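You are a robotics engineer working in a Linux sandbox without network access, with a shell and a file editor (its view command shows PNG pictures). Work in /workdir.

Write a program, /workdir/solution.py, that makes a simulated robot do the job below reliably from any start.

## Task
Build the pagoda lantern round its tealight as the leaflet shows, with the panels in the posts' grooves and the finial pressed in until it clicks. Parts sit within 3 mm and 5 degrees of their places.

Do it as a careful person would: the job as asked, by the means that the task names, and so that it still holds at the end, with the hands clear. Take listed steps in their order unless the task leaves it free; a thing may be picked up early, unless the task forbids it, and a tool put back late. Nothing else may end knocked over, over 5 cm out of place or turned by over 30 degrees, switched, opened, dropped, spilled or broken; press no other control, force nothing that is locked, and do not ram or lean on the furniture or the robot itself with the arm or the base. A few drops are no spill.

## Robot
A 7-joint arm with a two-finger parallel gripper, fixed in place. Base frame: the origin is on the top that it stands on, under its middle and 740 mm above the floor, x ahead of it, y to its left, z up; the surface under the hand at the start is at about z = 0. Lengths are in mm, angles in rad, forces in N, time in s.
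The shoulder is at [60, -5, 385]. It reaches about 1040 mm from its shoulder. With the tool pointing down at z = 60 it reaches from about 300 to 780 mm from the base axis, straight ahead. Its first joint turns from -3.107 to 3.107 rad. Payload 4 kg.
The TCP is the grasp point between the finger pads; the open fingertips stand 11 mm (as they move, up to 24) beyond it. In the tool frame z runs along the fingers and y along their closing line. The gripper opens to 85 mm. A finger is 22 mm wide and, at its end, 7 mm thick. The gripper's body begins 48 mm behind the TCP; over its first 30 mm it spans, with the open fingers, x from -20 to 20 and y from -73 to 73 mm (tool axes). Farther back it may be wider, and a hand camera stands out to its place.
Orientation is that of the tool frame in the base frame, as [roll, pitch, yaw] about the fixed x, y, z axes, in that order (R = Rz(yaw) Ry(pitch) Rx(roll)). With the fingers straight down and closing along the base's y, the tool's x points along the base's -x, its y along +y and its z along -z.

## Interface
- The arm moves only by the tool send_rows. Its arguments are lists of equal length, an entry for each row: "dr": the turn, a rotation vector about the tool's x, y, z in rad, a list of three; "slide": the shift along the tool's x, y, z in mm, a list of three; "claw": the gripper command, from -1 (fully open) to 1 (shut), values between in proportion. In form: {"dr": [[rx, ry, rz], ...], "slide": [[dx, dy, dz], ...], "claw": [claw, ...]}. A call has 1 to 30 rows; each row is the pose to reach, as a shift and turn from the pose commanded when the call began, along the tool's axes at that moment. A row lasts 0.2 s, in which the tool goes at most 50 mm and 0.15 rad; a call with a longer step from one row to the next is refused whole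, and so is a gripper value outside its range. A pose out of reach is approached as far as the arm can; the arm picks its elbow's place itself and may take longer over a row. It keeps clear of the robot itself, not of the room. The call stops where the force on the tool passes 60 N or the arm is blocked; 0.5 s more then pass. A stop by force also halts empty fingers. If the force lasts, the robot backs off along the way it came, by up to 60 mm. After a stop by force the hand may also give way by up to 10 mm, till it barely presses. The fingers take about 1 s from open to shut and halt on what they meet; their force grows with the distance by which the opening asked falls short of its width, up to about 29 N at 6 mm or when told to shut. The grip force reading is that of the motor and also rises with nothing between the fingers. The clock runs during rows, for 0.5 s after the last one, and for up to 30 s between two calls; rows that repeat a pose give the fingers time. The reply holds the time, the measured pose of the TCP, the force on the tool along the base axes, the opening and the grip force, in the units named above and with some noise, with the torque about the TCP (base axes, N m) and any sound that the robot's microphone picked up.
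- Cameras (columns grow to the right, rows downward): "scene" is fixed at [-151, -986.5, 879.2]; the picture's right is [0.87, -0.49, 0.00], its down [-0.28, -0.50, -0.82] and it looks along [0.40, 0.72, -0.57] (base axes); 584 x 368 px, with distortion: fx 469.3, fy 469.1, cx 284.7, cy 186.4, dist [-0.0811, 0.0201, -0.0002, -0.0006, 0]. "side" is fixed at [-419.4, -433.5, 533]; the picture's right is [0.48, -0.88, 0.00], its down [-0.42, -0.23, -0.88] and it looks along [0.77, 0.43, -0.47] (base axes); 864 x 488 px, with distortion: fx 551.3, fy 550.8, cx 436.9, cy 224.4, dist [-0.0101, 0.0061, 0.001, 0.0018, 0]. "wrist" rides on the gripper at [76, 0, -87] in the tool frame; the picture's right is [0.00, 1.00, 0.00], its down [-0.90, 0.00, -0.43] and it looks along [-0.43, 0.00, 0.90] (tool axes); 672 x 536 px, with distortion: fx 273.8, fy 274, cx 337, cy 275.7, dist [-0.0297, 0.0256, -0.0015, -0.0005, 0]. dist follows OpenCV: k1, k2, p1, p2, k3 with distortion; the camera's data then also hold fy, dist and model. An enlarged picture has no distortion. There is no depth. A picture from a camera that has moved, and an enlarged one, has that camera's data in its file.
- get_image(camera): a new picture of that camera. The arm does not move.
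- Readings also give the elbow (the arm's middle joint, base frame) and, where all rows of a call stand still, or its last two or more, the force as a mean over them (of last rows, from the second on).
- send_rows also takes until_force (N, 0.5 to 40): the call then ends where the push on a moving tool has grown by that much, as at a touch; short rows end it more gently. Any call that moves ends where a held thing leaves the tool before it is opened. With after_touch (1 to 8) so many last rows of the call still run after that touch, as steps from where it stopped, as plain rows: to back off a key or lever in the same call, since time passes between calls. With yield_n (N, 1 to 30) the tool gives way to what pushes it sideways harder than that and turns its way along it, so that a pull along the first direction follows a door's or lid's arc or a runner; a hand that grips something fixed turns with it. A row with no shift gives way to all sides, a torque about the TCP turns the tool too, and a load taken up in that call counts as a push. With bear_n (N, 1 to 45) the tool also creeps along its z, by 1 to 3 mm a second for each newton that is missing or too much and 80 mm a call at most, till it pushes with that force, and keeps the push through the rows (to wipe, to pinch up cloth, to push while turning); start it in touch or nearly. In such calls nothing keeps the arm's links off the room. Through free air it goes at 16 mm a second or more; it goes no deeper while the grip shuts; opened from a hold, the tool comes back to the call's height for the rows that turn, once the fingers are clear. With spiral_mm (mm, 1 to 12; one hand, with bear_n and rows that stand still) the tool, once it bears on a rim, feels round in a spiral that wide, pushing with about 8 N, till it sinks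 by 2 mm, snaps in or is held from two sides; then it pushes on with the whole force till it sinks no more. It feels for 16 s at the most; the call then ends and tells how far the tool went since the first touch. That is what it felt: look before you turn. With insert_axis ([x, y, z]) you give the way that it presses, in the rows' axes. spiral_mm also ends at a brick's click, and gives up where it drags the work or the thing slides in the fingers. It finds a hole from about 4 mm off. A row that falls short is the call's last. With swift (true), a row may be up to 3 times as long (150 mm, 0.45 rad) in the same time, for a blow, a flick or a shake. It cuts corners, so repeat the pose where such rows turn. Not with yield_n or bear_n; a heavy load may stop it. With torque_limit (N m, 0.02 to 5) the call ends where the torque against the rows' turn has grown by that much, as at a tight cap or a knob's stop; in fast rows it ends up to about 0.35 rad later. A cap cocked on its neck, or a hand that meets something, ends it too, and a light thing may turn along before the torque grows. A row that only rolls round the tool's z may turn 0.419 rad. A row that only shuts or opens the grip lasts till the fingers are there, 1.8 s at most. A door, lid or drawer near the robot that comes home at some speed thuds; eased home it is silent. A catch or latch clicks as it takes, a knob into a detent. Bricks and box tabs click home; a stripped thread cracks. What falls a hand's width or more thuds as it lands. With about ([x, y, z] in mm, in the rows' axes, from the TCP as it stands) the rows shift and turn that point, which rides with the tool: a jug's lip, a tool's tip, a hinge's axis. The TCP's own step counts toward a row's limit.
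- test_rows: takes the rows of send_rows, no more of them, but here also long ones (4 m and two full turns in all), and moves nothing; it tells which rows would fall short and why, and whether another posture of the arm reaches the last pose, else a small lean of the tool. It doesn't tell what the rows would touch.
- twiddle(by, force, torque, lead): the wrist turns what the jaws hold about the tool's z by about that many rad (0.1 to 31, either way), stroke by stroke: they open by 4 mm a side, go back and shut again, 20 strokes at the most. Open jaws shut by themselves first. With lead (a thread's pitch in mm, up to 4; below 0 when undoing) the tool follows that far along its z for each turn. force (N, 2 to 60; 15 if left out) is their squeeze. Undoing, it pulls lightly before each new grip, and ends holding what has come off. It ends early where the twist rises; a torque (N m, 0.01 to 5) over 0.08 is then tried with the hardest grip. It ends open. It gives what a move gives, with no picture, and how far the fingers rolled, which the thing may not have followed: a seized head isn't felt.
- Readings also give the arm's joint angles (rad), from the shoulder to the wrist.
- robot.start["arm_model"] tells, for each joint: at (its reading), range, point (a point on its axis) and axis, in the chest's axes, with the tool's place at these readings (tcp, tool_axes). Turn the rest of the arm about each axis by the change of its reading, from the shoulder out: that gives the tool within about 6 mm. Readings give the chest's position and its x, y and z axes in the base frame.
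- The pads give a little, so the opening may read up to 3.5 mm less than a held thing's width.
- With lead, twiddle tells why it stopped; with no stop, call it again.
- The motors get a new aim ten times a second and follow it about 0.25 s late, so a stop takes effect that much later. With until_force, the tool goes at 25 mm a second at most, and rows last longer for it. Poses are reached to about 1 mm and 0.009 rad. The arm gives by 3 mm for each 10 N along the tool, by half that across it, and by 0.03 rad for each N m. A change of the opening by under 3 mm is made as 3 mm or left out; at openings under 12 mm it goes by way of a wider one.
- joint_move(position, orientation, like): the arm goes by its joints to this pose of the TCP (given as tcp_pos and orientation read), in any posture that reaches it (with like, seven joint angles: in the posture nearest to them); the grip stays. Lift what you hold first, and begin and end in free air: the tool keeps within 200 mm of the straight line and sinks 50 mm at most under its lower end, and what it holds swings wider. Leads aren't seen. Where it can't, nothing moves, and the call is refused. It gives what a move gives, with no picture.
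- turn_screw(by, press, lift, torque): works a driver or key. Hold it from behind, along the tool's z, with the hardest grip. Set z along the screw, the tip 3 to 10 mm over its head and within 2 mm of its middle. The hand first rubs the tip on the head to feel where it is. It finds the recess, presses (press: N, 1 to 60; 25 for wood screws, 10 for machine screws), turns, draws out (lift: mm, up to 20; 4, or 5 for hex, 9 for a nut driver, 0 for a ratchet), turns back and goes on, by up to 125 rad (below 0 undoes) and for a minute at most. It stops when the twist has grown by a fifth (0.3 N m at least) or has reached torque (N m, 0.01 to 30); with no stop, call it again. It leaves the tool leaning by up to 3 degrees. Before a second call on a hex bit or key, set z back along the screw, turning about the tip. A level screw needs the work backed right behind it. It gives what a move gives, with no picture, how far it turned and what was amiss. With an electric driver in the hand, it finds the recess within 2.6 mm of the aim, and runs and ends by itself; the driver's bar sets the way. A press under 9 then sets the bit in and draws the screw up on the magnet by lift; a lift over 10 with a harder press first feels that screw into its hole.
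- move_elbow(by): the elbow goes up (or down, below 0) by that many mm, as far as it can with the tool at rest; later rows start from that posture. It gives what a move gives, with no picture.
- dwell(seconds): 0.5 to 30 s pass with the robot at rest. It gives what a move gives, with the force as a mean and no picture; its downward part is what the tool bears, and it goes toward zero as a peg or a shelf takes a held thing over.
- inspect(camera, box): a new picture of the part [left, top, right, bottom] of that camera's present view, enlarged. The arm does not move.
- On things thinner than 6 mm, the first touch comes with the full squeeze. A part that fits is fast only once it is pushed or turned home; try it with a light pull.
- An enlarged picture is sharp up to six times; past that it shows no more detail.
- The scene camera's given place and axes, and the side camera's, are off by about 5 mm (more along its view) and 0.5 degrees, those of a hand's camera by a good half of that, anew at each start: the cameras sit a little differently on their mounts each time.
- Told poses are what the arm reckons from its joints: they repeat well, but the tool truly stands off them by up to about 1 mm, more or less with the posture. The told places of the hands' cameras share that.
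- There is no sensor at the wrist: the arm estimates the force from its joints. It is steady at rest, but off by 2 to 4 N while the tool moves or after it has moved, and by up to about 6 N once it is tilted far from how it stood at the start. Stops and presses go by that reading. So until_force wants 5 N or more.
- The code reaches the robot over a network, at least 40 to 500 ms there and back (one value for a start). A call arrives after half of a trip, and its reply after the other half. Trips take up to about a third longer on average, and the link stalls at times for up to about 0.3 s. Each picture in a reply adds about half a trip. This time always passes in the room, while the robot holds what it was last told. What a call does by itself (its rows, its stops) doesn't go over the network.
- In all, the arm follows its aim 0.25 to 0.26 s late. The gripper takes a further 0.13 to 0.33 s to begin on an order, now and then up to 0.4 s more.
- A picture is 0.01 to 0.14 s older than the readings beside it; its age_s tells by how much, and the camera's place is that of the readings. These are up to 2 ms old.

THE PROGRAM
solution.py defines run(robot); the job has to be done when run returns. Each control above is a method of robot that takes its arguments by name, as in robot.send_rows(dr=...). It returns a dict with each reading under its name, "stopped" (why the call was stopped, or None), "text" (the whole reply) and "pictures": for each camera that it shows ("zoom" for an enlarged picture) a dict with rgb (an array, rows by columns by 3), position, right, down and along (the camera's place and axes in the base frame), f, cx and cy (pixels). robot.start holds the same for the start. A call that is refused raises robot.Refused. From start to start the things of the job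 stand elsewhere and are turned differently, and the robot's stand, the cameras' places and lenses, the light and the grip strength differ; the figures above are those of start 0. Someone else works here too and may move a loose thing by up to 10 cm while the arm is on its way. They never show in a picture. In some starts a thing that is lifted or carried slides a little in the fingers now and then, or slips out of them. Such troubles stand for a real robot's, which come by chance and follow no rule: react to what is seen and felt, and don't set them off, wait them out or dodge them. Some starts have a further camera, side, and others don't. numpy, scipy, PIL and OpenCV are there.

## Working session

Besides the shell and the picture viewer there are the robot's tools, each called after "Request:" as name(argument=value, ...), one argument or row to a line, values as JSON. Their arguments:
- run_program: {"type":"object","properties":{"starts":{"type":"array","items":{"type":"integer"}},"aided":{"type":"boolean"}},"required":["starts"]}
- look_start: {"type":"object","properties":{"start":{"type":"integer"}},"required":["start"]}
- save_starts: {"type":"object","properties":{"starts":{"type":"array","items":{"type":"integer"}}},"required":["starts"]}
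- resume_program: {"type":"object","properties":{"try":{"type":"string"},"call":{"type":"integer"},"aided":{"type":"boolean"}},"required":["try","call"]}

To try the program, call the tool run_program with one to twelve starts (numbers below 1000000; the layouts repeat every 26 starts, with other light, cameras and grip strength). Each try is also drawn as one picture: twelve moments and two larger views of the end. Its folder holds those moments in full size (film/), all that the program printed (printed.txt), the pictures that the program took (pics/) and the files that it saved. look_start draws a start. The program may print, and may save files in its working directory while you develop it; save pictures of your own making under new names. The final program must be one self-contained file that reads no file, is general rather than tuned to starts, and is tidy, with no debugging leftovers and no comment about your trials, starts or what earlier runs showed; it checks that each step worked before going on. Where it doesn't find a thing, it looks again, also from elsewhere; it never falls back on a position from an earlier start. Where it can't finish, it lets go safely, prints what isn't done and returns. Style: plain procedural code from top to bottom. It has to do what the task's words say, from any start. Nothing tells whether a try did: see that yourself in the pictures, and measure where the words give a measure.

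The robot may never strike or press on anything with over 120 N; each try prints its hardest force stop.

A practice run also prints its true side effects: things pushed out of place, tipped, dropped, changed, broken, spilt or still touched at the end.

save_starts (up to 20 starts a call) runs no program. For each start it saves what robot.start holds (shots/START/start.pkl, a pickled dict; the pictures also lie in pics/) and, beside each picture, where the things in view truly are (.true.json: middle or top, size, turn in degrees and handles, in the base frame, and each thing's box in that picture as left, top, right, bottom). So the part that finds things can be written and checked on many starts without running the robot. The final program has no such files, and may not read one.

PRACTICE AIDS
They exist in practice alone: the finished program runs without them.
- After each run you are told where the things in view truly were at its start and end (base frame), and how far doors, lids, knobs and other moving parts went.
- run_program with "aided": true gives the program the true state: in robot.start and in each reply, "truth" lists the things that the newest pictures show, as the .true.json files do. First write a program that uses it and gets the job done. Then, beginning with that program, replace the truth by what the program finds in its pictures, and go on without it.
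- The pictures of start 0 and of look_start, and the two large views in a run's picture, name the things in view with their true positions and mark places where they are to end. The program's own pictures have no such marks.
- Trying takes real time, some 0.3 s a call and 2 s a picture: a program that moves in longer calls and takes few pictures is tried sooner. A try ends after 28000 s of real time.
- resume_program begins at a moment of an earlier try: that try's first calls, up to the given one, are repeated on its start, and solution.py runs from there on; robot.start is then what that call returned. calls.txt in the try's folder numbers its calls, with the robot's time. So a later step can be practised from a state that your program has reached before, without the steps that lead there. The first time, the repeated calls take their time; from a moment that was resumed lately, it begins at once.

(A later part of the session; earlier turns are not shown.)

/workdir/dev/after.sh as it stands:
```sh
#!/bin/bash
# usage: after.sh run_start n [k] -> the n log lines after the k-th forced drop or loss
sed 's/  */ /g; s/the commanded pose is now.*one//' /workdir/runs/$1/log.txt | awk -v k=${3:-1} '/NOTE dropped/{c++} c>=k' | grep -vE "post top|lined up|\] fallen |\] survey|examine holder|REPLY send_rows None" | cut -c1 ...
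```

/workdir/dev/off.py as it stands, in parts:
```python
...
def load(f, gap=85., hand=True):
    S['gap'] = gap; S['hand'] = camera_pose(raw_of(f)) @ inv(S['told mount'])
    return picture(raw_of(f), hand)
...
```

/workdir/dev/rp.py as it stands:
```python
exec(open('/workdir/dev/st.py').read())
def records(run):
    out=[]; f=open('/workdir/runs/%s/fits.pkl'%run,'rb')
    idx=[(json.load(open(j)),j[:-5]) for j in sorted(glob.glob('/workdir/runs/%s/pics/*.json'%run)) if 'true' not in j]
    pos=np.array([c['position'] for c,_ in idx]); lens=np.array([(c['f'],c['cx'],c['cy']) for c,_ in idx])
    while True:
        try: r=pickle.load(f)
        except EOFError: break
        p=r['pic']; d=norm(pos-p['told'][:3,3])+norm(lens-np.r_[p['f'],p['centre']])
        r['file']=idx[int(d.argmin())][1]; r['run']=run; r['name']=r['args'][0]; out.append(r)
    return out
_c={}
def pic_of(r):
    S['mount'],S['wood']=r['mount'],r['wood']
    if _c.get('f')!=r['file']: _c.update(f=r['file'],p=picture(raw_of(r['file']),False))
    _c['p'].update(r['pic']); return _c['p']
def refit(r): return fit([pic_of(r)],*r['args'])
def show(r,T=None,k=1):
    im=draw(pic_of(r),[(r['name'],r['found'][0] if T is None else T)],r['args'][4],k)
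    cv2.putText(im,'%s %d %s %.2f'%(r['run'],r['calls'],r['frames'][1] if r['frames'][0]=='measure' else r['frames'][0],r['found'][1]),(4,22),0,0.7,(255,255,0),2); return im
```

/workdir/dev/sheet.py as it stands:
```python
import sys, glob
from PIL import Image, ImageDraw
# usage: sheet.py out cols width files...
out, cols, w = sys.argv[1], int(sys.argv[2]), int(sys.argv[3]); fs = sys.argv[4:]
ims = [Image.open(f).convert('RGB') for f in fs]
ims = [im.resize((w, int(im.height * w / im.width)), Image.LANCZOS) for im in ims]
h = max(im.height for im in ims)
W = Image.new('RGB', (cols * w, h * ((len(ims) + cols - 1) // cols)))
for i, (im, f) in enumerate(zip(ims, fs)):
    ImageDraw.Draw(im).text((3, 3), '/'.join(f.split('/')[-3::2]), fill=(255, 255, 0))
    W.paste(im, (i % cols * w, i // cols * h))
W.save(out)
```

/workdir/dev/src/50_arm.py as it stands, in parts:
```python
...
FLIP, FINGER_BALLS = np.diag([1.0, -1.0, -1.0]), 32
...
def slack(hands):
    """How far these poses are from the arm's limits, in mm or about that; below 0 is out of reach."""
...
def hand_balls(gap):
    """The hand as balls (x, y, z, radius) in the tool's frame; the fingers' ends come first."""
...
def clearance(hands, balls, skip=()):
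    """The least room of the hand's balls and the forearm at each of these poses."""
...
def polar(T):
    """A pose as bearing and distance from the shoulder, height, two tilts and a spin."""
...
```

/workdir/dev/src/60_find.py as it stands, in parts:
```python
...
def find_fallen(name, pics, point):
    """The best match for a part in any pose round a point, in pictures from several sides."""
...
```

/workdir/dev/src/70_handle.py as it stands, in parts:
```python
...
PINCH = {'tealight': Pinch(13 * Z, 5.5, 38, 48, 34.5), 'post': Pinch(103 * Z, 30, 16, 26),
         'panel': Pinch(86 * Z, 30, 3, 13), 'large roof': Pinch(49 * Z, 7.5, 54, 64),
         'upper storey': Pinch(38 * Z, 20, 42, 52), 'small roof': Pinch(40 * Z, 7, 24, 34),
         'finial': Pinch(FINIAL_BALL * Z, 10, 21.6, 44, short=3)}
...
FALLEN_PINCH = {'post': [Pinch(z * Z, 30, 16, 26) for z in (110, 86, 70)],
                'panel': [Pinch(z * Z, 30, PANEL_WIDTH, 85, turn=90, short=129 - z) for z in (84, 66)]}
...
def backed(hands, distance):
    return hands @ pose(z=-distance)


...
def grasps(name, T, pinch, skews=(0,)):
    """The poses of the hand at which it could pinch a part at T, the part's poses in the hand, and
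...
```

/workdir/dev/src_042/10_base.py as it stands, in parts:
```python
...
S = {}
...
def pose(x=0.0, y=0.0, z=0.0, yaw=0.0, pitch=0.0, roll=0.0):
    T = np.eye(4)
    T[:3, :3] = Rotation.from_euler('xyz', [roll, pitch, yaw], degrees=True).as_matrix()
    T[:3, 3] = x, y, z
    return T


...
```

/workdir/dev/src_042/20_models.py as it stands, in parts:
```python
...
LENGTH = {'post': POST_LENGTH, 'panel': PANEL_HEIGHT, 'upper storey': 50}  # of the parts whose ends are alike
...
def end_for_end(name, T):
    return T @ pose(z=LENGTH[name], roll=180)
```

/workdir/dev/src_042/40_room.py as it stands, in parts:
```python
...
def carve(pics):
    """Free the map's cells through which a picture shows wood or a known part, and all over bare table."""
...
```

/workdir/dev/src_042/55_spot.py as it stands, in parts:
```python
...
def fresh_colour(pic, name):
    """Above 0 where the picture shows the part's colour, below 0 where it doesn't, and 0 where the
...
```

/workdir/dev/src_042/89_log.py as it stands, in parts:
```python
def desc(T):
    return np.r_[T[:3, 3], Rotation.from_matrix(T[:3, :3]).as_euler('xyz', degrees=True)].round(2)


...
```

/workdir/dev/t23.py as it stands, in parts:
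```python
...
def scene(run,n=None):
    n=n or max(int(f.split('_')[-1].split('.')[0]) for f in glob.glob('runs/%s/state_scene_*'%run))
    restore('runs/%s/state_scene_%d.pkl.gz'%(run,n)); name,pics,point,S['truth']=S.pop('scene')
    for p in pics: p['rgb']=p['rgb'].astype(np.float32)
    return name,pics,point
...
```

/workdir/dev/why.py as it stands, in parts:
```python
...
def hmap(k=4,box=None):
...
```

Request:
run_program(
  starts=[10,16,3,4,12,19,21,25],
  aided=true,
)

```text
start 10: the program ran to its end; ended at 1347 s after 548 calls; force stops 0; side effects: none; picture: runs/043_start10/film.png
truly, at the start (base frame, mm): lantern plinth middle [460.0, 69.0, 12.0], turned 47.0 degrees; battery tealight middle [271.0, -426.0, 17.0], turned 100.0 degrees; grooved post middle [704.0, 216.0, 66.0], turned -135.0 degrees; fretwork panel middle [581.0, 319.0, 57.0], turned -135.0 degrees; grooved post middle [666.0, 178.0, 66.0], turned -135.0 degrees; fretwork panel middle [501.0, 240.0, 57.0], turned -135.0 degrees; grooved post middle [628.0, 140.0, 66.0], turned -135.0 degrees; fretwork panel middle [637.0, 262.0, 57.0], turned -135.0 degrees; grooved post middle [590.0, 102.0, 66.0], turned -135.0 degrees; fretwork panel middle [558.0, 183.0, 57.0], turned -135.0 degrees; large roof middle [144.0, -202.0, 27.0], turned -133.0 degrees; upper storey middle [280.0, -326.0, 25.0], turned 50.0 degrees; small roof middle [32.0, -320.0, 23.0], turned -145.0 degrees; brass finial middle [210.0, -21.0, 10.0], turned 73.0 degrees
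truly, at the end (base frame, mm): lantern plinth middle [460.0, 69.0, 12.0], turned 47.0 degrees; battery tealight middle [460.0, 69.0, 35.0], turned 170.0 degrees; grooved post middle [458.0, 132.0, 66.0], turned -132.0 degrees; fretwork panel middle [493.0, 40.0, 73.0], turned -132.0 degrees; grooved post middle [523.0, 71.0, 66.0], turned -133.0 degrees; fretwork panel middle [517.0, 255.0, 63.0], turned -135.0 degrees; grooved post middle [398.0, 67.0, 66.0], turned -133.0 degrees; fretwork panel middle [491.0, 102.0, 73.0], turned 137.0 degrees; grooved post middle [463.0, 7.0, 66.0], turned 137.0 degrees; fretwork panel middle [429.0, 99.0, 73.0], turned -132.0 degrees; large roof middle [144.0, -202.0, 27.0], turned -133.0 degrees; upper storey middle [280.0, -326.0, 25.0], turned 50.0 degrees; small roof middle [32.0, -320.0, 23.0], turned -145.0 degrees; brass finial middle [210.0, -21.0, 10.0], turned 73.0 degrees
Not done: not in place: panel, large roof, upper storey, small roof, finial

start 16: the program ran to its end; ended at 1939 s after 711 calls; force stops 0; side effects: pagoda panel on the floor; picture: runs/043_start16/film.png
truly, at the start (base frame, mm): lantern plinth middle [238.0, 196.0, 12.0], turned -155.0 degrees; battery tealight middle [290.0, -141.0, 17.0], turned 40.0 degrees; grooved post middle [669.0, 252.0, 66.0], turned -135.0 degrees; fretwork panel middle [545.0, 354.0, 57.0], turned -135.0 degrees; grooved post middle [631.0, 214.0, 66.0], turned -135.0 degrees; fretwork panel middle [466.0, 275.0, 57.0], turned -135.0 degrees; grooved post middle [593.0, 175.0, 66.0], turned -135.0 degrees; fretwork panel middle [602.0, 298.0, 57.0], turned -135.0 degrees; grooved post middle [554.0, 137.0, 66.0], turned -135.0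 degrees; fretwork panel middle [523.0, 218.0, 57.0], turned -135.0 degrees; large roof middle [443.0, 35.0, 27.0], turned 154.0 degrees; upper storey middle [148.0, -156.0, 25.0], turned -17.0 degrees; small roof middle [-2.0, -280.0, 23.0], turned -161.0 degrees; brass finial middle [265.0, -270.0, 10.0], turned -135.0 degrees
truly, at the end (base frame, mm): lantern plinth middle [238.0, 196.0, 12.0], turned -156.0 degrees; battery tealight middle [238.0, 196.0, 35.0], turned 110.0 degrees; grooved post middle [216.0, 138.0, 66.0], turned 114.0 degrees; fretwork panel middle [220.0, 236.0, 73.0], turned -155.0 degrees; grooved post middle [296.0, 174.0, 66.0], turned -155.0 degrees; fretwork panel middle [278.0, 215.0, 73.0], turned -66.0 degrees; grooved post middle [180.0, 218.0, 66.0], turned 24.0 degrees; fretwork panel middle [-194.0, 905.0, -738.0], turned 15.0 degrees; grooved post middle [260.0, 254.0, 66.0], turned -155.0 degrees; fretwork panel middle [257.0, 156.0, 73.0], turned -155.0 degrees; large roof middle [516.0, 20.0, 27.0], turned 154.0 degrees; upper storey middle [148.0, -156.0, 25.0], turned -17.0 degrees; small roof middle [-2.0, -280.0, 23.0], turned -161.0 degrees; brass finial middle [265.0, -270.0, 10.0], turned -135.0 degrees
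Not done: not in place: panel, large roof, upper storey, small roof, finial

start 3: the program ran to its end; ended at 770 s after 266 calls; force stops 0; side effects: none; picture: runs/043_start3/film.png
truly, at the start (base frame, mm): lantern plinth middle [428.0, 20.0, 12.0], turned 180.0 degrees; battery tealight middle [133.0, -457.0, 17.0], turned -46.0 degrees; grooved post middle [704.0, 216.0, 66.0], turned -135.0 degrees; fretwork panel middle [581.0, 319.0, 57.0], turned -135.0 degrees; grooved post middle [666.0, 178.0, 66.0], turned -135.0 degrees; fretwork panel middle [501.0, 240.0, 57.0], turned -135.0 degrees; grooved post middle [628.0, 140.0, 66.0], turned -135.0 degrees; fretwork panel middle [637.0, 262.0, 57.0], turned -135.0 degrees; grooved post middle [590.0, 102.0, 66.0], turned -135.0 degrees; fretwork panel middle [558.0, 183.0, 57.0], turned -135.0 degrees; large roof middle [152.0, -187.0, 27.0], turned -131.0 degrees; upper storey middle [361.0, -139.0, 25.0], turned -124.0 degrees; small roof middle [37.0, -332.0, 23.0], turned -38.0 degrees; brass finial middle [206.0, -277.0, 10.0], turned 39.0 degrees; leaflet middle [760.0, -32.0, 133.0], turned -139.0 degrees
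truly, at the end (base frame, mm): lantern plinth middle [428.0, 20.0, 12.0], turned 180.0 degrees; battery tealight middle [429.0, 20.0, 35.0], turned 44.0 degrees; grooved post middle [384.0, -24.0, 66.0], turned 90.0 degrees; fretwork panel middle [581.0, 319.0, 57.0], turned -135.0 degrees; grooved post middle [473.0, 64.0, 66.0], turned 180.0 degrees; fretwork panel middle [501.0, 240.0, 57.0], turned -135.0 degrees; grooved post middle [601.0, 3.0, 8.0], turned 36.0 degrees; fretwork panel middle [637.0, 262.0, 57.0], turned -135.0 degrees; grooved post middle [472.0, -24.0, 66.0], turned 180.0 degrees; fretwork panel middle [558.0, 183.0, 57.0], turned -135.0 degrees; large roof middle [152.0, -187.0, 27.0], turned -131.0 degrees; upper storey middle [361.0, -139.0, 25.0], turned -124.0 degrees; small roof middle [37.0, -332.0, 23.0], turned -38.0 degrees; brass finial middle [206.0, -277.0, 10.0], turned 39.0 degrees
Not done: not in place: post, panel, panel, panel, panel, large roof, upper storey, small roof, finial

start 4: the program ran to its end; ended at 793 s after 294 calls; force stops 0; side effects: none; picture: runs/043_start4/film.png
truly, at the start (base frame, mm): lantern plinth middle [327.0, 166.0, 12.0], turned -65.0 degrees; battery tealight middle [521.0, 95.0, 17.0], turned -8.0 degrees; grooved post middle [345.0, 651.0, 66.0], turned -90.0 degrees; fretwork panel middle [185.0, 636.0, 57.0], turned -90.0 degrees; grooved post middle [345.0, 597.0, 66.0], turned -90.0 degrees; fretwork panel middle [185.0, 524.0, 57.0], turned -90.0 degrees; grooved post middle [345.0, 543.0, 66.0], turned -90.0 degrees; fretwork panel middle [265.0, 636.0, 57.0], turned -90.0 degrees; grooved post middle [345.0, 489.0, 66.0], turned -90.0 degrees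; fretwork panel middle [265.0, 524.0, 57.0], turned -90.0 degrees; large roof middle [223.0, -38.0, 27.0], turned -97.0 degrees; upper storey middle [378.0, -273.0, 25.0], turned 156.0 degrees; small roof middle [172.0, -236.0, 23.0], turned -105.0 degrees; brass finial middle [410.0, -165.0, 10.0], turned -43.0 degrees; leaflet middle [486.0, 591.0, 133.0], turned -89.0 degrees
truly, at the end (base frame, mm): lantern plinth middle [327.0, 166.0, 12.0], turned -65.0 degrees; battery tealight middle [327.0, 166.0, 35.0], turned 17.0 degrees; grooved post middle [305.0, 107.0, 66.0], turned 115.0 degrees; fretwork panel middle [185.0, 636.0, 57.0], turned -90.0 degrees; grooved post middle [385.0, 144.0, 66.0], turned 115.0 degrees; fretwork panel middle [185.0, 524.0, 57.0], turned -90.0 degrees; grooved post middle [348.0, 225.0, 66.0], turned 115.0 degrees; fretwork panel middle [265.0, 636.0, 57.0], turned -90.0 degrees; grooved post middle [384.0, 489.0, 60.0], turned -85.0 degrees; fretwork panel middle [265.0, 524.0, 57.0], turned -90.0 degrees; large roof middle [223.0, -38.0, 27.0], turned -97.0 degrees; upper storey middle [378.0, -273.0, 25.0], turned 156.0 degrees; small roof middle [172.0, -236.0, 23.0], turned -105.0 degrees; brass finial middle [410.0, -165.0, 10.0], turned -43.0 degrees
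Not done: not in place: post, panel, panel, panel, panel, large roof, upper storey, small roof, finial

start 12: the program ran to its end; ended at 1383 s after 594 calls; force stops 0; side effects: none; picture: runs/043_start12/film.png
truly, at the start (base frame, mm): lantern plinth middle [416.0, 178.0, 12.0], turned -15.0 degrees; battery tealight middle [542.0, -58.0, 17.0], turned -145.0 degrees; grooved post middle [345.0, 551.0, 66.0], turned -90.0 degrees; fretwork panel middle [185.0, 536.0, 57.0], turned -90.0 degrees; grooved post middle [345.0, 497.0, 66.0], turned -90.0 degrees; fretwork panel middle [185.0, 424.0, 57.0], turned -90.0 degrees; grooved post middle [345.0, 443.0, 66.0], turned -90.0 degrees; fretwork panel middle [265.0, 536.0, 57.0], turned -90.0 degrees; grooved post middle [345.0, 389.0, 66.0], turned -90.0 degrees; fretwork panel middle [265.0, 424.0, 57.0], turned -90.0 degrees; large roof middle [209.0, -107.0, 27.0], turned -98.0 degrees; upper storey middle [141.0, 154.0, 25.0], turned -84.0 degrees; small roof middle [136.0, -285.0, 23.0], turned 115.0 degrees; brass finial middle [423.0, -237.0, 10.0], turned -25.0 degrees
truly, at the end (base frame, mm): lantern plinth middle [416.0, 178.0, 12.0], turned -15.0 degrees; battery tealight middle [416.0, 179.0, 35.0], turned -113.0 degrees; grooved post middle [447.0, 125.0, 66.0], turned 165.0 degrees; fretwork panel middle [404.0, 136.0, 73.0], turned 165.0 degrees; grooved post middle [385.0, 233.0, 66.0], turned -105.0 degrees; fretwork panel middle [428.0, 221.0, 73.0], turned 165.0 degrees; grooved post middle [470.0, 210.0, 66.0], turned 166.0 degrees; fretwork panel middle [459.0, 167.0, 73.0], turned -105.0 degrees; grooved post middle [362.0, 147.0, 66.0], turned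 166.0 degrees; fretwork panel middle [373.0, 191.0, 73.0], turned -105.0 degrees; large roof middle [415.0, 179.0, 144.0], turned -105.0 degrees; upper storey middle [416.0, 179.0, 187.0], turned -105.0 degrees; small roof middle [416.0, 178.0, 228.0], turned 165.0 degrees; brass finial middle [416.0, 178.0, 264.0], turned -75.0 degrees
The lantern is built and the finial clicked.

start 19: the program ran to its end; ended at 877 s after 399 calls; force stops 0; side effects: none; picture: runs/043_start19/film.png
truly, at the start (base frame, mm): lantern plinth middle [282.0, 183.0, 12.0], turned 166.0 degrees; battery tealight middle [433.0, -373.0, 17.0], turned -120.0 degrees; grooved post middle [295.0, 551.0, 66.0], turned -90.0 degrees; fretwork panel middle [135.0, 536.0, 57.0], turned -90.0 degrees; grooved post middle [295.0, 497.0, 66.0], turned -90.0 degrees; fretwork panel middle [135.0, 424.0, 57.0], turned -90.0 degrees; grooved post middle [295.0, 443.0, 66.0], turned -90.0 degrees; fretwork panel middle [215.0, 536.0, 57.0], turned -90.0 degrees; grooved post middle [295.0, 389.0, 66.0], turned -90.0 degrees; fretwork panel middle [215.0, 424.0, 57.0], turned -90.0 degrees; large roof middle [231.0, -40.0, 27.0], turned -63.0 degrees; upper storey middle [471.0, -203.0, 25.0], turned -179.0 degrees; small roof middle [75.0, -326.0, 23.0], turned -129.0 degrees; brass finial middle [383.0, -71.0, 10.0], turned -117.0 degrees; leaflet middle [576.0, 448.0, 133.0], turned -89.0 degrees
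truly, at the end (base frame, mm): lantern plinth middle [282.0, 183.0, 12.0], turned 166.0 degrees; battery tealight middle [283.0, 183.0, 35.0], turned 1.0 degrees; grooved post middle [250.0, 237.0, 66.0], turned -104.0 degrees; fretwork panel middle [240.0, 194.0, 73.0], turned -103.0 degrees; grooved post middle [229.0, 151.0, 66.0], turned -104.0 degrees; fretwork panel middle [78.0, 287.0, 2.0], turned 89.0 degrees; grooved post middle [315.0, 130.0, 66.0], turned 167.0 degrees; fretwork panel middle [325.0, 173.0, 73.0], turned -104.0 degrees; grooved post middle [335.0, 215.0, 66.0], turned -104.0 degrees; fretwork panel middle [293.0, 226.0, 73.0], turned 166.0 degrees; large roof middle [231.0, -40.0, 27.0], turned -63.0 degrees; upper storey middle [471.0, -203.0, 25.0], turned -179.0 degrees; small roof middle [75.0, -326.0, 23.0], turned -129.0 degrees; brass finial middle [383.0, -71.0, 10.0], turned -117.0 degrees
Not done: not in place: panel, large roof, upper storey, small roof, finial

start 21: the program ran to its end; ended at 1152 s after 483 calls; force stops 0; side effects: none; picture: runs/043_start21/film.png
truly, at the start (base frame, mm): lantern plinth middle [412.0, 248.0, 12.0], turned 164.0 degrees; battery tealight middle [311.0, -203.0, 17.0], turned -49.0 degrees; grooved post middle [775.0, 287.0, 66.0], turned -135.0 degrees; fretwork panel middle [651.0, 390.0, 57.0], turned -135.0 degrees; grooved post middle [737.0, 249.0, 66.0], turned -135.0 degrees; fretwork panel middle [572.0, 310.0, 57.0], turned -135.0 degrees; grooved post middle [699.0, 211.0, 66.0], turned -135.0 degrees; fretwork panel middle [708.0, 333.0, 57.0], turned -135.0 degrees; grooved post middle [660.0, 173.0, 66.0], turned -135.0 degrees; fretwork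 panel middle [629.0, 254.0, 57.0], turned -135.0 degrees; large roof middle [525.0, -132.0, 27.0], turned 46.0 degrees; upper storey middle [453.0, -265.0, 25.0], turned -178.0 degrees; small roof middle [141.0, -335.0, 23.0], turned -147.0 degrees; brass finial middle [267.0, -161.0, 10.0], turned -137.0 degrees
truly, at the end (base frame, mm): lantern plinth middle [412.0, 248.0, 12.0], turned 164.0 degrees; battery tealight middle [413.0, 248.0, 35.0], turned 25.0 degrees; grooved post middle [442.0, 194.0, 66.0], turned 73.0 degrees; fretwork panel middle [400.0, 206.0, 73.0], turned -17.0 degrees; grooved post middle [358.0, 219.0, 66.0], turned 163.0 degrees; fretwork panel middle [455.0, 236.0, 73.0], turned -107.0 degrees; grooved post middle [467.0, 278.0, 66.0], turned -16.0 degrees; fretwork panel middle [425.0, 290.0, 73.0], turned 164.0 degrees; grooved post middle [383.0, 303.0, 66.0], turned 164.0 degrees; fretwork panel middle [370.0, 260.0, 73.0], turned -106.0 degrees; large roof middle [413.0, 249.0, 144.0], turned 163.0 degrees; upper storey middle [413.0, 249.0, 187.0], turned -107.0 degrees; small roof middle [413.0, 249.0, 228.0], turned -16.0 degrees; brass finial middle [413.0, 249.0, 264.0], turned -45.0 degrees
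The lantern is built and the finial clicked.

start 25: the program ran to its end; ended at 1156 s after 496 calls; force stops 0; side effects: none; picture: runs/043_start25/film.png
truly, at the start (base frame, mm): lantern plinth middle [271.0, 291.0, 12.0], turned -66.0 degrees; battery tealight middle [274.0, -126.0, 17.0], turned 172.0 degrees; grooved post middle [345.0, 651.0, 66.0], turned -90.0 degrees; fretwork panel middle [185.0, 636.0, 57.0], turned -90.0 degrees; grooved post middle [345.0, 597.0, 66.0], turned -90.0 degrees; fretwork panel middle [185.0, 524.0, 57.0], turned -90.0 degrees; grooved post middle [345.0, 543.0, 66.0], turned -90.0 degrees; fretwork panel middle [265.0, 636.0, 57.0], turned -90.0 degrees; grooved post middle [345.0, 489.0, 66.0], turned -90.0 degrees; fretwork panel middle [265.0, 524.0, 57.0], turned -90.0 degrees; large roof middle [200.0, -1.0, 27.0], turned -91.0 degrees; upper storey middle [404.0, 42.0, 25.0], turned 110.0 degrees; small roof middle [138.0, -237.0, 23.0], turned -80.0 degrees; brass finial middle [309.0, 152.0, 10.0], turned -146.0 degrees
truly, at the end (base frame, mm): lantern plinth middle [271.0, 291.0, 12.0], turned -66.0 degrees; battery tealight middle [271.0, 291.0, 35.0], turned -120.0 degrees; grooved post middle [249.0, 233.0, 66.0], turned 114.0 degrees; fretwork panel middle [231.0, 273.0, 73.0], turned -66.0 degrees; grooved post middle [329.0, 269.0, 66.0], turned 114.0 degrees; fretwork panel middle [311.0, 309.0, 73.0], turned -66.0 degrees; grooved post middle [293.0, 349.0, 66.0], turned -156.0 degrees; fretwork panel middle [253.0, 331.0, 73.0], turned -156.0 degrees; grooved post middle [213.0, 313.0, 66.0], turned -156.0 degrees; fretwork panel middle [288.0, 250.0, 73.0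], turned -156.0 degrees; large roof middle [271.0, 290.0, 144.0], turned -66.0 degrees; upper storey middle [271.0, 290.0, 187.0], turned -66.0 degrees; small roof middle [271.0, 290.0, 228.0], turned 24.0 degrees; brass finial middle [271.0, 290.0, 264.0], turned -29.0 degrees
The lantern is built and the finial clicked.
```

```bash
cd /workdir; for s in 3 4; do echo "=== $s"; W=150 dev/after.sh 043_start$s 300 1 | grep -vE "examine |base plinth|held post|lowered" | head -30; done
```

```text
=== 3
[144 364 35] NOTE dropped ('post', 1) [595. 90. 266.]
[144 364 35] LOST post [ 594.8 89.7 266.3 -179.68 0.23 34.22] true ([590.0, 102.0, 66.0], -135.0, 0, [8.0, 124.0])
[167 419 72] FOUND post [561.13 -38.62 6.67 89.87 2.66 135.69] 89.87 0.93 [601.64 2.89 6.8 ] true ([601.0, 3.0, 8.0], 36.0, 90, [0.0, 16.0])
[167 419 73] plan post cost 2.38 pick [ 11. 540. 124. 0. 0. 33.] place [ -3. 413. 156. 0. 0. 3.]
[167 419 73] plan post cost 2.49 pick [ 19. 680. 124. -0. -0. 25.] place [ -3. 413. 156. 0. 0. 3.]
[171 458 74] take post [590.78 102.04 7.44 -0.1 -0.54 44.77] moved [ 0.39 -0.59 -0.77] 0.98 true ([590.0, 102.0, 66.0], -135.0, 0, [8.0, 124.0])
[175 468 74] gap 16.0 32.8 [-0.01 -0.38 -0.11]
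[185 493 75] placed post [-0.67 -0.33 -0.06 -0.02 0.1 -0.08] 0.96 true ([472.0, -24.0, 66.0], 180.0, 0, [8.0, 124.0])
[185 493 75] plan post cost 7.15 pick [ 19. 679. 124. -7. -4. 114.] place [ -4. 327. 156. -1. 8. 4.]
[191 508 76] take post [705.37 215.61 7.71 -0.09 0.19 45.38] moved [-1.22 -0.4 -0.29] 0.93 true ([704.0, 216.0, 66.0], -135.0, 0, [8.0, 124.0])
[195 518 76] gap 16.0 33.2 [ 0.12 0.5 -0.18]
[205 544 77] placed post [ 0.43 0.63 -0.54 0.83 -0.09 -0.46] 0.96 true ([384.0, -24.0, 66.0], 90.0, 0, [8.0, 124.0])
[236 624 117] FOUND post [560.68 -38.26 6.95 -87.25 85.18 -41.8 ] 89.77 0.92 [601.36 3.08 7.19] true ([601.0, 3.0, 8.0], 36.0, 90, [0.0, 16.0])
[265 736 158] FOUND post [560.68 -38.45 6.51 -88.01 83.76 -42.7 ] 89.78 0.9 [601.46 2.79 6.73] true ([601.0, 3.0, 8.0], 36.0, 90, [0.0, 16.0])
[266 769 158] END rss 483
=== 4
[160 379 38] NOTE dropped ('post', 1) [344. 488. 210.]
[160 379 38] LOST post [343.6 488.4 210.3 179.92 3.56 179.86] true ([385.0, 489.0, 58.0], -89.0, 57, [20.0, 96.0])
[189 440 74] FOUND post [335.64 489.18 26.6 3.48 57.31 3.98] 57.37 0.85 [384.49 489.05 57.87] true ([385.0, 489.0, 58.0], -89.0, 57, [20.0, 96.0])
[189 440 75] plan post cost 11.38 pick [ 66. 710. 124. -7. -3. 111.] place [ 38. 367. 156. 2. 7. -13.]
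[189 440 75] plan post cost 7.28 pick [ 62. 612. 124. -7. -4. 120.] place [ 38. 367. 156. 2. 8. -13.]
[193 482 75] take post [343.9 542.61 8.35 0.03 0.51 -0.15] moved [-1.43 0.23 0.39] 0.95 true ([345.0, 543.0, 66.0], -90.0, 0, [8.0, 124.0])
[197 491 75] gap 16.0 40.0 [ 0.37 0.35 -0.57]
[208 518 77] placed post [ 0.2 0.06 -0.15 0.09 0.2 -0.13] 0.91 true ([348.0, 225.0, 66.0], 115.0, 0, [8.0, 124.0])
[208 518 77] plan post cost 11.75 pick [ 67. 710. 123. -15. -6. 111.] place [ 24. 271. 156. -0. 16. 1.]
[213 530 77] take post [346.35 650.84 7.52 0.13 -0.03 0.15] moved [-0.47 -1.14 -0.16] 0.96 true ([345.0, 651.0, 66.0], -90.0, 0, [8.0, 124.0])
[217 539 77] gap 16.0 39.7 [ 0.21 0.24 -0.07]
[228 566 79] placed post [ 0.13 0.53 -0.56 0.01 0.64 -0.86] 0.98 true ([305.0, 107.0, 66.0], 115.0, 0, [8.0, 124.0])
[246 599 84] plan post cost 8.9 pick [ 57. 407. 116. -4. 7. 33.] place [ 42. 282. 156. 2. 8. -17.]
[246 599 84] plan post cost 8.81 pick [ 57. 407. 116. 4. 7. -27.] place [ 42. 282. 156. 2. 8. -17.]
[246 599 84] plan post cost 8.45 pick [ 57. 407. 116. -0. 8. 3.] place [ 42. 282. 156. 2. 8. -17.]
[246 599 85] plan post cost 8.9 pick [ 57. 407. 116. -4. 7. 33.] place [ 42. 282. 156. 2. 8. -17.]
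[246 599 85] plan post cost 8.81 pick [ 57. 407. 116. 4. 7. -27.] place [ 42. 282. 156. 2. 8. -17.]
[246 599 85] plan post cost 8.45 pick [ 57. 407. 116. -0. 8. 3.] place [ 42. 282. 156. 2. 8. -17.]
[246 599 85] plan post cost 8.9 pick [ 57. 407. 116. -4. 7. 33.] place [ 42. 282. 156. 2. 8. -17.]
[246 599 85] plan post cost 8.81 pick [ 57. 407. 116. 4. 7. -27.] place [ 42. 282. 156. 2. 8. -17.]
[246 599 85] plan post cost 8.45 pick [ 57. 407. 116. -0. 8. 3.] place [ 42. 282. 156. 2. 8. -17.]
[246 599 86] plan post cost 8.9 pick [ 57. 407. 116. -4. 7. 33.] place [ 42. 282. 156. 2. 8. -17.]
[246 599 86] plan post cost 8.81 pick [ 57. 407. 116. 4. 7. -27.] place [ 42. 282. 156. 2. 8. -17.]
[246 599 86] plan post cost 8.45 pick [ 57. 407. 116. -0. 8. 3.] place [ 42. 282. 156. 2. 8. -17.]
[246 599 86] plan post cost 36.13 pick [ 52. 432. 28. 13. 10. 128.] place [ 46. 287. 145. -69. 27. 69.]
[246 599 86] plan post cost 44.13 pick [ 51. 436. 28. 12. 10. 129.] place [ 46. 287. 152. -69. 27. 69.]
[246 599 86] plan post cost 44.19 pick [ 54. 422. 28. 13. 9. 126.] place [ 46. 287. 128. -69. 27. 69.]
[246 599 86] plan post cost 44.86 pick [ 55. 414. 28. 23. 16. 125.] place [ 46. 287. 114. -58. 23. 69.]
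[246 599 86] plan post cost 39.29 pick [ 63. 381. 28. -25. -13. -63.] place [ 46. 287. 147. -58. 23. 69.]
[246 599 86] plan post cost 47.3 pick [ 64. 377. 28. -25. -12. -64.] place [ 46. 287. 154. -58. 23. 69.]
```

```bash
cd /workdir && cat dev/t23.py | head -40; ls runs/043_start{3,4,10,19} | grep -E "scene|:"; python3 dev/sheet.py out/a.png 2 640 $(for s in 3 4 10 19; do echo runs/043_start$s/film/$(ls runs/043_start$s/film | tail -n 1); done)
```

```text
exec(open('/workdir/dev/why.py').read())
import time
def scene(run,n=None):
    n=n or max(int(f.split('_')[-1].split('.')[0]) for f in glob.glob('runs/%s/state_scene_*'%run))
    restore('runs/%s/state_scene_%d.pkl.gz'%(run,n)); name,pics,point,S['truth']=S.pop('scene')
    for p in pics: p['rgb']=p['rgb'].astype(np.float32)
    return name,pics,point
def log(*a):
    if a[0] in ('FOUND',): print(*[np.round(v,1) if isinstance(v,(float,np.ndarray)) else v for v in a])
def goals_for(name):
    step=[s for s in STEPS if s[0]==name][0]; P=built('plinth')[0]['pose']
    z={'upper storey':117,'small roof':162,'finial':205}.get(name,0)
    return [P@pose(z=z)@l@v for l in step[2] for v in variants(name)], step[3]+step[4][2]
def take(w):
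    global WAY; WAY=w; return 'x'
for run,n in (('032_start13',None),('032_start4',127),('032_start7',110),('032_start7',580),('032_start7',443),('032_start1',493),('031_start0',373)):
    if not glob.glob('runs/%s/state_scene_%s.pkl.gz'%(run,n or '*')): print('no',run,n); continue
    name,pics,point=scene(run,n); print('==',run,n,name); t=time.time()
    if not find_fallen(name,pics,point): continue
    th=S['things'][-1]; carve(pics); goals,rise=goals_for(name); WAY=plan(th,holds_on(th),goals,rise); how='direct'
    if not WAY: how='shift'; shift(th,goals,rise)
    print(how,WAY and round(WAY.cost),round(time.time()-t))
runs/043_start10:
state_scene_162.pkl.gz
state_scene_273.pkl.gz
state_scene_342.pkl.gz
state_scene_363.pkl.gz
state_scene_379.pkl.gz
state_scene_489.pkl.gz
state_scene_510.pkl.gz
state_scene_534.pkl.gz
runs/043_start19:
state_scene_168.pkl.gz
state_scene_226.pkl.gz
state_scene_346.pkl.gz
state_scene_385.pkl.gz
runs/043_start3:
state_scene_155.pkl.gz
state_scene_224.pkl.gz
state_scene_248.pkl.gz
runs/043_start4:
state_scene_176.pkl.gz
state_scene_264.pkl.gz
```

View /workdir/out/a.png

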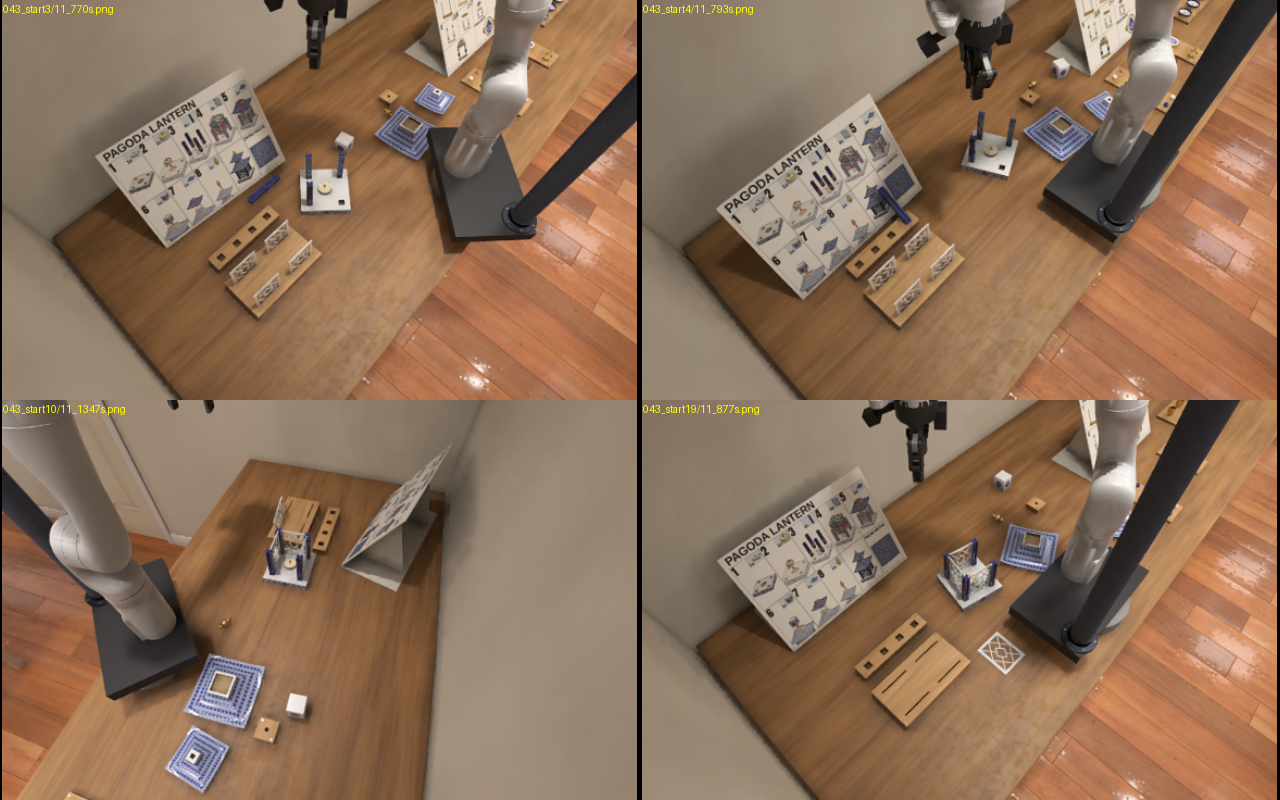

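```bash
cd /workdir && W=160 dev/after.sh 043_start4 400 1 | grep -vE "examine |base plinth|plan post" | sed -n '14,40p'; echo ==== 10; W=160 dev/after.sh 043_start10 600 2 | grep -vE "examine |base plinth|plan panel|held panel|lowered" | head -40; cat dev/why.py
```

```text
==== 10
[261 587 52] NOTE dropped ('panel', 1) [501. 239. 249.]
[261 587 52] LOST panel [500.9 239.2 248.7 179.94 -0.22 44.97] true ([517.0, 255.0, 63.0], -135.0, 66, [7.0, 119.0])
[286 636 69] FOUND panel [371.81 495.98 28.41 82.68 35.45 125.04] 84.04 0.32 [409.52 526.85 33.5 ] true ([517.0, 255.0, 63.0], -135.0, 66, [7.0, 119.0])
[355 824 104] FOUND panel [ 350.16 823.25 6.45 89.77 -4.41 -153.97] 89.77 0.24 [328.67 867.28 6.64] true ([517.0, 255.0, 63.0], -135.0, 66, [7.0, 119.0])
[371 874 113] confirm panel [341.79 663.03 8. -1.63 0.14 134.88] 0.21
[371 874 123] FOUND panel [298.63 925.05 17.58 85.93 12.19 26. ] 86.03 0.24 [320.72 881.44 20.97] true ([517.0, 255.0, 63.0], -135.0, 66, [7.0, 119.0])
[392 933 143] FOUND panel [ 327.19 882.88 9.49 -86.95 0.85 -152.22] 86.95 0.12 [349.96 839.57 12.1 ] true ([517.0, 255.0, 63.0], -135.0, 66, [7.0, 119.0])
[396 956 143] take panel [636.73 262.03 7.45 0.13 0.09 44.98] moved [-0.4 -0.34 0.44] 0.87 true ([637.0, 262.0, 57.0], -135.0, 0, [8.0, 106.0])
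[400 964 143] gap 2.8 31.3 [-0.13 -0.15 0.4 ]
[411 992 145] placed panel [-0.11 0.32 0.28 0.04 -0.29 -0.37] 0.9 true ([491.0, 102.0, 73.0], 137.0, 0, [24.0, 122.0])
[414 999 146] take panel [558.02 183.76 8.13 0.06 -0.31 44.98] moved [-0.52 -0.16 0.51] 0.91 true ([558.0, 183.0, 57.0], -135.0, 0, [8.0, 106.0])
[418 1008 146] gap 2.8 30.7 [-0.03 -0.07 0.07]
[428 1033 148] placed panel [ 0.14 -0.44 -0.18 -0.04 0.02 0.16] 0.95 true ([429.0, 99.0, 73.0], -132.0, 0, [24.0, 122.0])
[500 1208 182] FOUND panel [ 369.14 887.61 12.23 88.01 -1.13 -146.59] 88.01 0.14 [342.2 928.5 13.93] true ([517.0, 255.0, 63.0], -135.0, 66, [7.0, 119.0])
[525 1273 201] FOUND panel [ 312.86 959.02 24.49 -90. 0.01 -150.15] 90.0 0.13 [337.25 916.52 24.5 ] true ([517.0, 255.0, 63.0], -135.0, 66, [7.0, 119.0])
[547 1332 219] FOUND panel [367.89 877.52 27.71 -87.78 0.96 30.76] 87.78 0.13 [342.87 919.61 29.62] true ([517.0, 255.0, 63.0], -135.0, 66, [7.0, 119.0])
[548 1346 219] END rss 535
exec(open('/workdir/dev/rp.py').read())
def last_state(run):
    fs=sorted(glob.glob('/workdir/runs/%s/state_*'%run),key=lambda f:int(f.split('_')[-1].split('.')[0])); restore(fs[-1]); return fs[-1]
def why(hands,width,thing,leans=None,top=8):
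    balls=hand_balls(PINCH[thing["name"]].opening); rows=[]
    stages=[hands,backed(hands,25),backed(hands,50),pose(z=30)@hands]
    reach=np.min([slack(s) for s in stages],axis=0)
    fing=np.min([clearance(s,balls[:FINGER_BALLS],(thing,)) for s in stages],axis=0)
    body=np.min([clearance(s,balls[FINGER_BALLS:],(thing,)) for s in stages],axis=0)
    D=S['distance']; S['distance']=D*0+200
    body2=np.min([clearance(s,balls[FINGER_BALLS:],(thing,)) for s in stages],axis=0); S['distance']=D
    for i in np.argsort(-np.minimum(np.minimum(reach,body2),10))[:top]:
        print(polar(hands[i]).round(),None if leans is None else leans[i],'reach %.0f fingers %.1f body %.1f nomap %.1f'%(reach[i],fing[i],body[i],body2[i]))
def hmap(k=4,box=None):
    F=S['distance']==0
    H=F.shape[2]-np.argmax(F[:,:,::-1],axis=2); H[~F.any(axis=2)]=0
    im=cv2.applyColorMap((H*8).astype(np.uint8),cv2.COLORMAP_JET)[:,:,::-1].copy(); im[S['walls']<0]//=3
    for t in S['things']:
        c=np.rint((middle(t)[:2]-MAP_CORNER[:2])/CELL).astype(int); im[c[0],c[1]]=255
    im[46,90]=(255,0,255)
    return cv2.resize(im[::-1,::-1],None,fx=k,fy=k,interpolation=0)
```

```bash
cd /workdir && sed 's/  */ /g' runs/043_start4/log.txt | grep -vE "examine |fallen |base plinth|plan post|survey" | tail -n 12 | cut -c1-200; echo; sed 's/  */ /g' runs/043_start10/log.txt | awk -F'[][ ]' '$2>=261 && $2<=286' | cut -c1-150 | head -24;  echo; sed 's/  */ /g' runs/043_start19/log.txt | grep -vE "examine |fallen |base plinth|survey|post top" | tail -n 8 | cut -c1-200
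```

```text
[205 513 76] lowered [ 0.59 -0.28 0.11] [ 0.1 -0.18 0.13] True [-0.4, 1.0, 0.7]
[208 518 77] placed post [ 0.2 0.06 -0.15 0.09 0.2 -0.13] 0.91 true ([348.0, 225.0, 66.0], 115.0, 0, [8.0, 124.0])
[213 530 77] take post [346.35 650.84 7.52 0.13 -0.03 0.15] moved [-0.47 -1.14 -0.16] 0.96 true ([345.0, 651.0, 66.0], -90.0, 0, [8.0, 124.0])
[217 539 77] gap 16.0 39.7 [ 0.21 0.24 -0.07]
[222 552 78] held post [0.11 0.07 0.24] [-0.03 0.41 -0.03] 0.94 [0.94 0.75 0.73 0.59 0.96]
[224 558 78] lined up [ 0.27 -0.14] [-0.26 -0.25 -0.24]
[225 562 78] lowered [0.35 0.35 0.19] [ 0.26 -0.16 -0.13] True [-0.6, 2.0, 0.0]
[228 566 79] placed post [ 0.13 0.53 -0.56 0.01 0.64 -0.86] 0.98 true ([305.0, 107.0, 66.0], 115.0, 0, [8.0, 124.0])
[276 698 254] FOUND post [ 335.81 489.08 26.16 -4.7 -57.6 -174.39] 57.72 0.83 [384.85 489.12 57.13] true ([385.0, 489.0, 58.0], -89.0, 57, [20.0, 96.0])
[283 743 263] take post [ 433.38 489.42 89.55 175.33 -57.14 -174.28] moved [ 1.47 0.33 -0.35] 0.87 true ([385.0, 489.0, 58.0], -89.0, 57, [20.0, 96.0])
[287 752 263] gap 16.0 39.6 [-0.44 0.13 0.07]
[294 793 288] END rss 457

[261 584 52] REPLY send_rows None {'heard': 'thud'}
[261 587 52] NOTE dropped ('panel', 1) [501. 239. 249.]
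[261 587 52] LOST panel [500.9 239.2 248.7 179.94 -0.22 44.97] true ([517.0, 255.0, 63.0], -135.0, 66, [7.0, 119.0])
[276 621 57] examine panel [680. 427.5 0. ] -> [679.34 427.66 8. 0.01 -0.01 -0.65] 0.0
[279 625 58] examine panel [440. 472.5 22.5] -> [440.98 472.4 8. -0.04 0.02 21.4 ] 0.0
[280 625 59] examine panel [472.5 497.5 60. ] -> [474.17 496.11 8. 0.03 -0.01 58.73] 0.01
[285 636 60] examine panel [392.5 32.5 97.5] -> [401.42 33.29 8. -0.34 0.01 137.23] 0.56
[286 636 62] examine panel [582.5 52.5 97.5] -> [582.46 50.39 8.26 -0.24 -0.26 106.54] 0.19
[286 636 65] fallen panel [374.56 527.5 17.14 53.16 11.54 56.48] 0.3
[286 636 65] fallen panel [436.86 556.4 37.86 -84.94 30.12 145.5 ] 0.23
[286 636 66] fallen panel [440.92 553.46 35.59 81.34 -36.73 -33. ] 0.31
[286 636 66] fallen panel [460.17 549.88 52.76 -99.91 36.06 121.39] 0.22
[286 636 67] fallen panel [ 468.39 542.91 64.02 -109.22 33.07 108.18] 0.27
[286 636 67] fallen panel [ 470.15 495.75 90.83 -125.7 17.33 62.62] 0.25
[286 636 68] fallen panel [384.69 511.03 29.27 59.45 22.4 91.51] 0.24
[286 636 69] fallen panel [447.24 557.72 38.59 -97.32 35.45 125.04] 0.32
[286 636 69] FOUND panel [371.81 495.98 28.41 82.68 35.45 125.04] 84.04 0.32 [409.52 526.85 33.5 ] true ([517.0, 255.0, 63.0], -135.0, 66, [7.0, 119.0

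[300 658 71] gap 2.7 27.2 [-0.34 -0.07 0.23]
[303 665 72] held panel [-0.46 -0.37 1.02] [ 0.19 -0.04 -0.33] 0.86 [0.86 0.84 0.69 0.67 0.86]
[305 672 73] lined up [ 0.77 -0.02] [-0.15 -0.22 -0.15]
[307 680 73] lowered [ 0.01 -0.44 -0.53] [-0.1 -0.11 0.29] True [0.6, -0.2, 2.2]
[310 684 73] placed panel [ 0.33 -0.04 -0.15 0.14 0.1 0.38] 0.99 true ([240.0, 194.0, 73.0], -103.0, 0, [24.0, 122.0])
[360 777 99] FOUND panel [ 29.11 287.43 1.33 89.69 -0.25 88.56] 89.69 0.93 [ 78.1 286.2 1.59] true ([78.0, 287.0, 2.0], 89.0, 90, [0.0, 3.0])
[398 855 122] FOUND panel [ 29.06 287.51 1.59 89.58 -0.18 88.57] 89.58 0.93 [ 78.04 286.29 1.95] true ([78.0, 287.0, 2.0], 89.0, 90, [0.0, 3.0])
[399 877 122] END rss 433
```

```bash
cd /workdir && cat > dev/t30.py <<'P'
exec(open('/workdir/dev/t23.py').read().split("for run,n in")[0])
import sys
def fallen(run,n):
    name,pics,point=scene(run,n)
    f='/tmp/th_%s_%s.pkl'%(run,n)
    if not glob.glob(f): pickle.dump(find_fallen(name,pics,point),open(f,'wb'))
    th=pickle.load(open(f,'rb')); S['things'].append(th); carve(pics)
    return name,pics,th
def whynot(th,pinches,top=4):
    name=th['name']
    for T in [th['pose']]+([end_for_end(name,th['pose'])] if name in LENGTH else []):
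        for pinch in pinches:
            hands,grips,cost=grasps(name,T,pinch); balls=hand_balls(pinch.opening)
            stages=[hands,backed(hands,25),backed(hands,50),pose(z=8)@hands]
            reach=np.min([slack(s) for s in stages],axis=0)
            fing=np.min([clearance(s,balls[:FINGER_BALLS],(th,)) for s in stages],axis=0)
            body=np.min([clearance(s,balls[FINGER_BALLS:],(th,)) for s in stages],axis=0)
            D=S['distance']; S['distance']=D*0+200
            body2=np.min([clearance(s,balls[FINGER_BALLS:],(th,)) for s in stages],axis=0); S['distance']=D
            for i in np.argsort(-np.minimum(np.minimum(reach,body),np.minimum(fing+2,10)))[:top]:
                print(pinch.point[2],polar(hands[i]).round(),'reach %.0f fingers %.1f body %.1f nomap %.1f'%(reach[i],fing[i],body[i],body2[i]))
if __name__=='__main__' and len(sys.argv)>1:
    name,pics,th=fallen(sys.argv[1],int(sys.argv[2])); print(desc(th['pose']),th['share'])
    whynot(th,[PINCH[name]]+FALLEN_PINCH.get(name,[]),1)
    from PIL import Image
    Image.fromarray(hmap(5)).save('out/a.png')
P
python3 dev/t30.py 043_start3 248
```

```text
FOUND post [560.7 -38.4   6.5 -88.   83.8 -42.7] 89.8 0.9 [601.5   2.8   6.7] true ([601.0, 3.0, 8.0], 36.0, 90, [0.0, 16.0])
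[560.68 -38.45   6.51 -88.01  83.76 -42.7 ] 0.9014084507042254
103.0 [   3.  571.   30.  -15.    8. -139.] reach 16 fingers 4.9 body -2.6 nomap 14.6
110.0 [   4.  578.   30.  -19.   13. -140.] reach 15 fingers 4.8 body -2.2 nomap 13.2
86.0 [   3.  562.   30.  -23.   17. -139.] reach 14 fingers 4.5 body -3.9 nomap 11.9
70.0 [   2.  552.   30.  -27.   21. -138.] reach 14 fingers 3.6 body -7.4 nomap 10.3
103.0 [ -4. 505.  29.  27. -30.  51.] reach 0 fingers -3.1 body -17.4 nomap -15.9
110.0 [  -5.  497.   26.   42.  -40. -126.] reach 44 fingers -3.1 body -15.5 nomap -8.3
86.0 [  -3.  513.   27.   36.  -38. -129.] reach 32 fingers -3.0 body -20.6 nomap -13.2
70.0 [  0. 538.  28. -36.  29.  42.] reach -10 fingers -3.1 body -13.8 nomap 11.0
```

```bash
cd /workdir && awk '$1>=283' runs/043_start4/joints.txt | cut -c1-120; cat > dev/t31.py <<'P'
import sys; sys.argv=sys.argv[:1]
exec(open('/workdir/dev/t30.py').read())
name,pics,point=scene('043_start10',273)
print(point,[ (t['centre'],t['yaw'],t['tilt']) for t in S['truth'] if 'panel' in t['name']])
from PIL import Image
F=[fresh_colour(p,name) for p in pics]
ims=[np.hstack([p['rgb'].astype(np.uint8),np.dstack([np.clip(128+230*f,0,255).astype(np.uint8)]*3)]) for p,f in zip(pics,F)]
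im=np.vstack([np.hstack(ims[:2]),np.hstack((ims+ims)[2:4])]); Image.fromarray(cv2.resize(im,None,fx=0.55,fy=0.55,interpolation=3)).save('out/a.png')
P
python3 dev/t31.py
```

```text
284 send_rows [339. 485. 104.] [ 1.43  0.92  0.13  1.74  1.07  0.54 -2.31] 26.4 0.0
285 send_rows [367. 489.  62.] [ 1.41  1.03  0.18  1.69  1.12  0.46 -2.35] 26.4 0.1
286 send_rows [367. 488.  62.] [ 1.41  1.03  0.18  1.69  1.12  0.46 -2.34] 16.0 40.1
287 send_rows [367. 488.  62.] [ 1.41  1.03  0.18  1.69  1.12  0.46 -2.34] 16.0 39.6
288 send_rows [368. 489.  92.] [ 1.39  0.96  0.15  1.7   1.08  0.5  -2.27] 16.0 39.5
289 send_rows [367. 489.  67.] [ 1.41  1.02  0.18  1.7   1.1   0.46 -2.33] 16.0 39.8
290 send_rows [367. 489.  67.] [ 1.41  1.02  0.18  1.7   1.1   0.46 -2.33] 26.0 0.0
291 send_rows [347. 487.  97.] [ 1.43  0.94  0.15  1.73  1.06  0.51 -2.3 ] 26.0 0.0
292 send_rows [263. 345. 440.] [ 0.6   0.26 -0.58  1.49  0.14  1.44 -0.15] 26.0 0.0
293 move_elbow [263. 345. 440.] [ 0.6   0.26 -0.58  1.49  0.14  1.44 -0.15] 26.0 0.0
294 move_elbow [263. 345. 440.] [ 0.6   0.26 -0.58  1.49  0.14  1.44 -0.15] 26.0 0.1
[501.   239.22 198.62] [([493.0, 40.0, 73.0], -132.0, 0), ([517.0, 255.0, 63.0], -135.0, 66), ([637.0, 262.0, 57.0], -135.0, 0), ([558.0, 183.0, 57.0], -135.0, 0)]
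```

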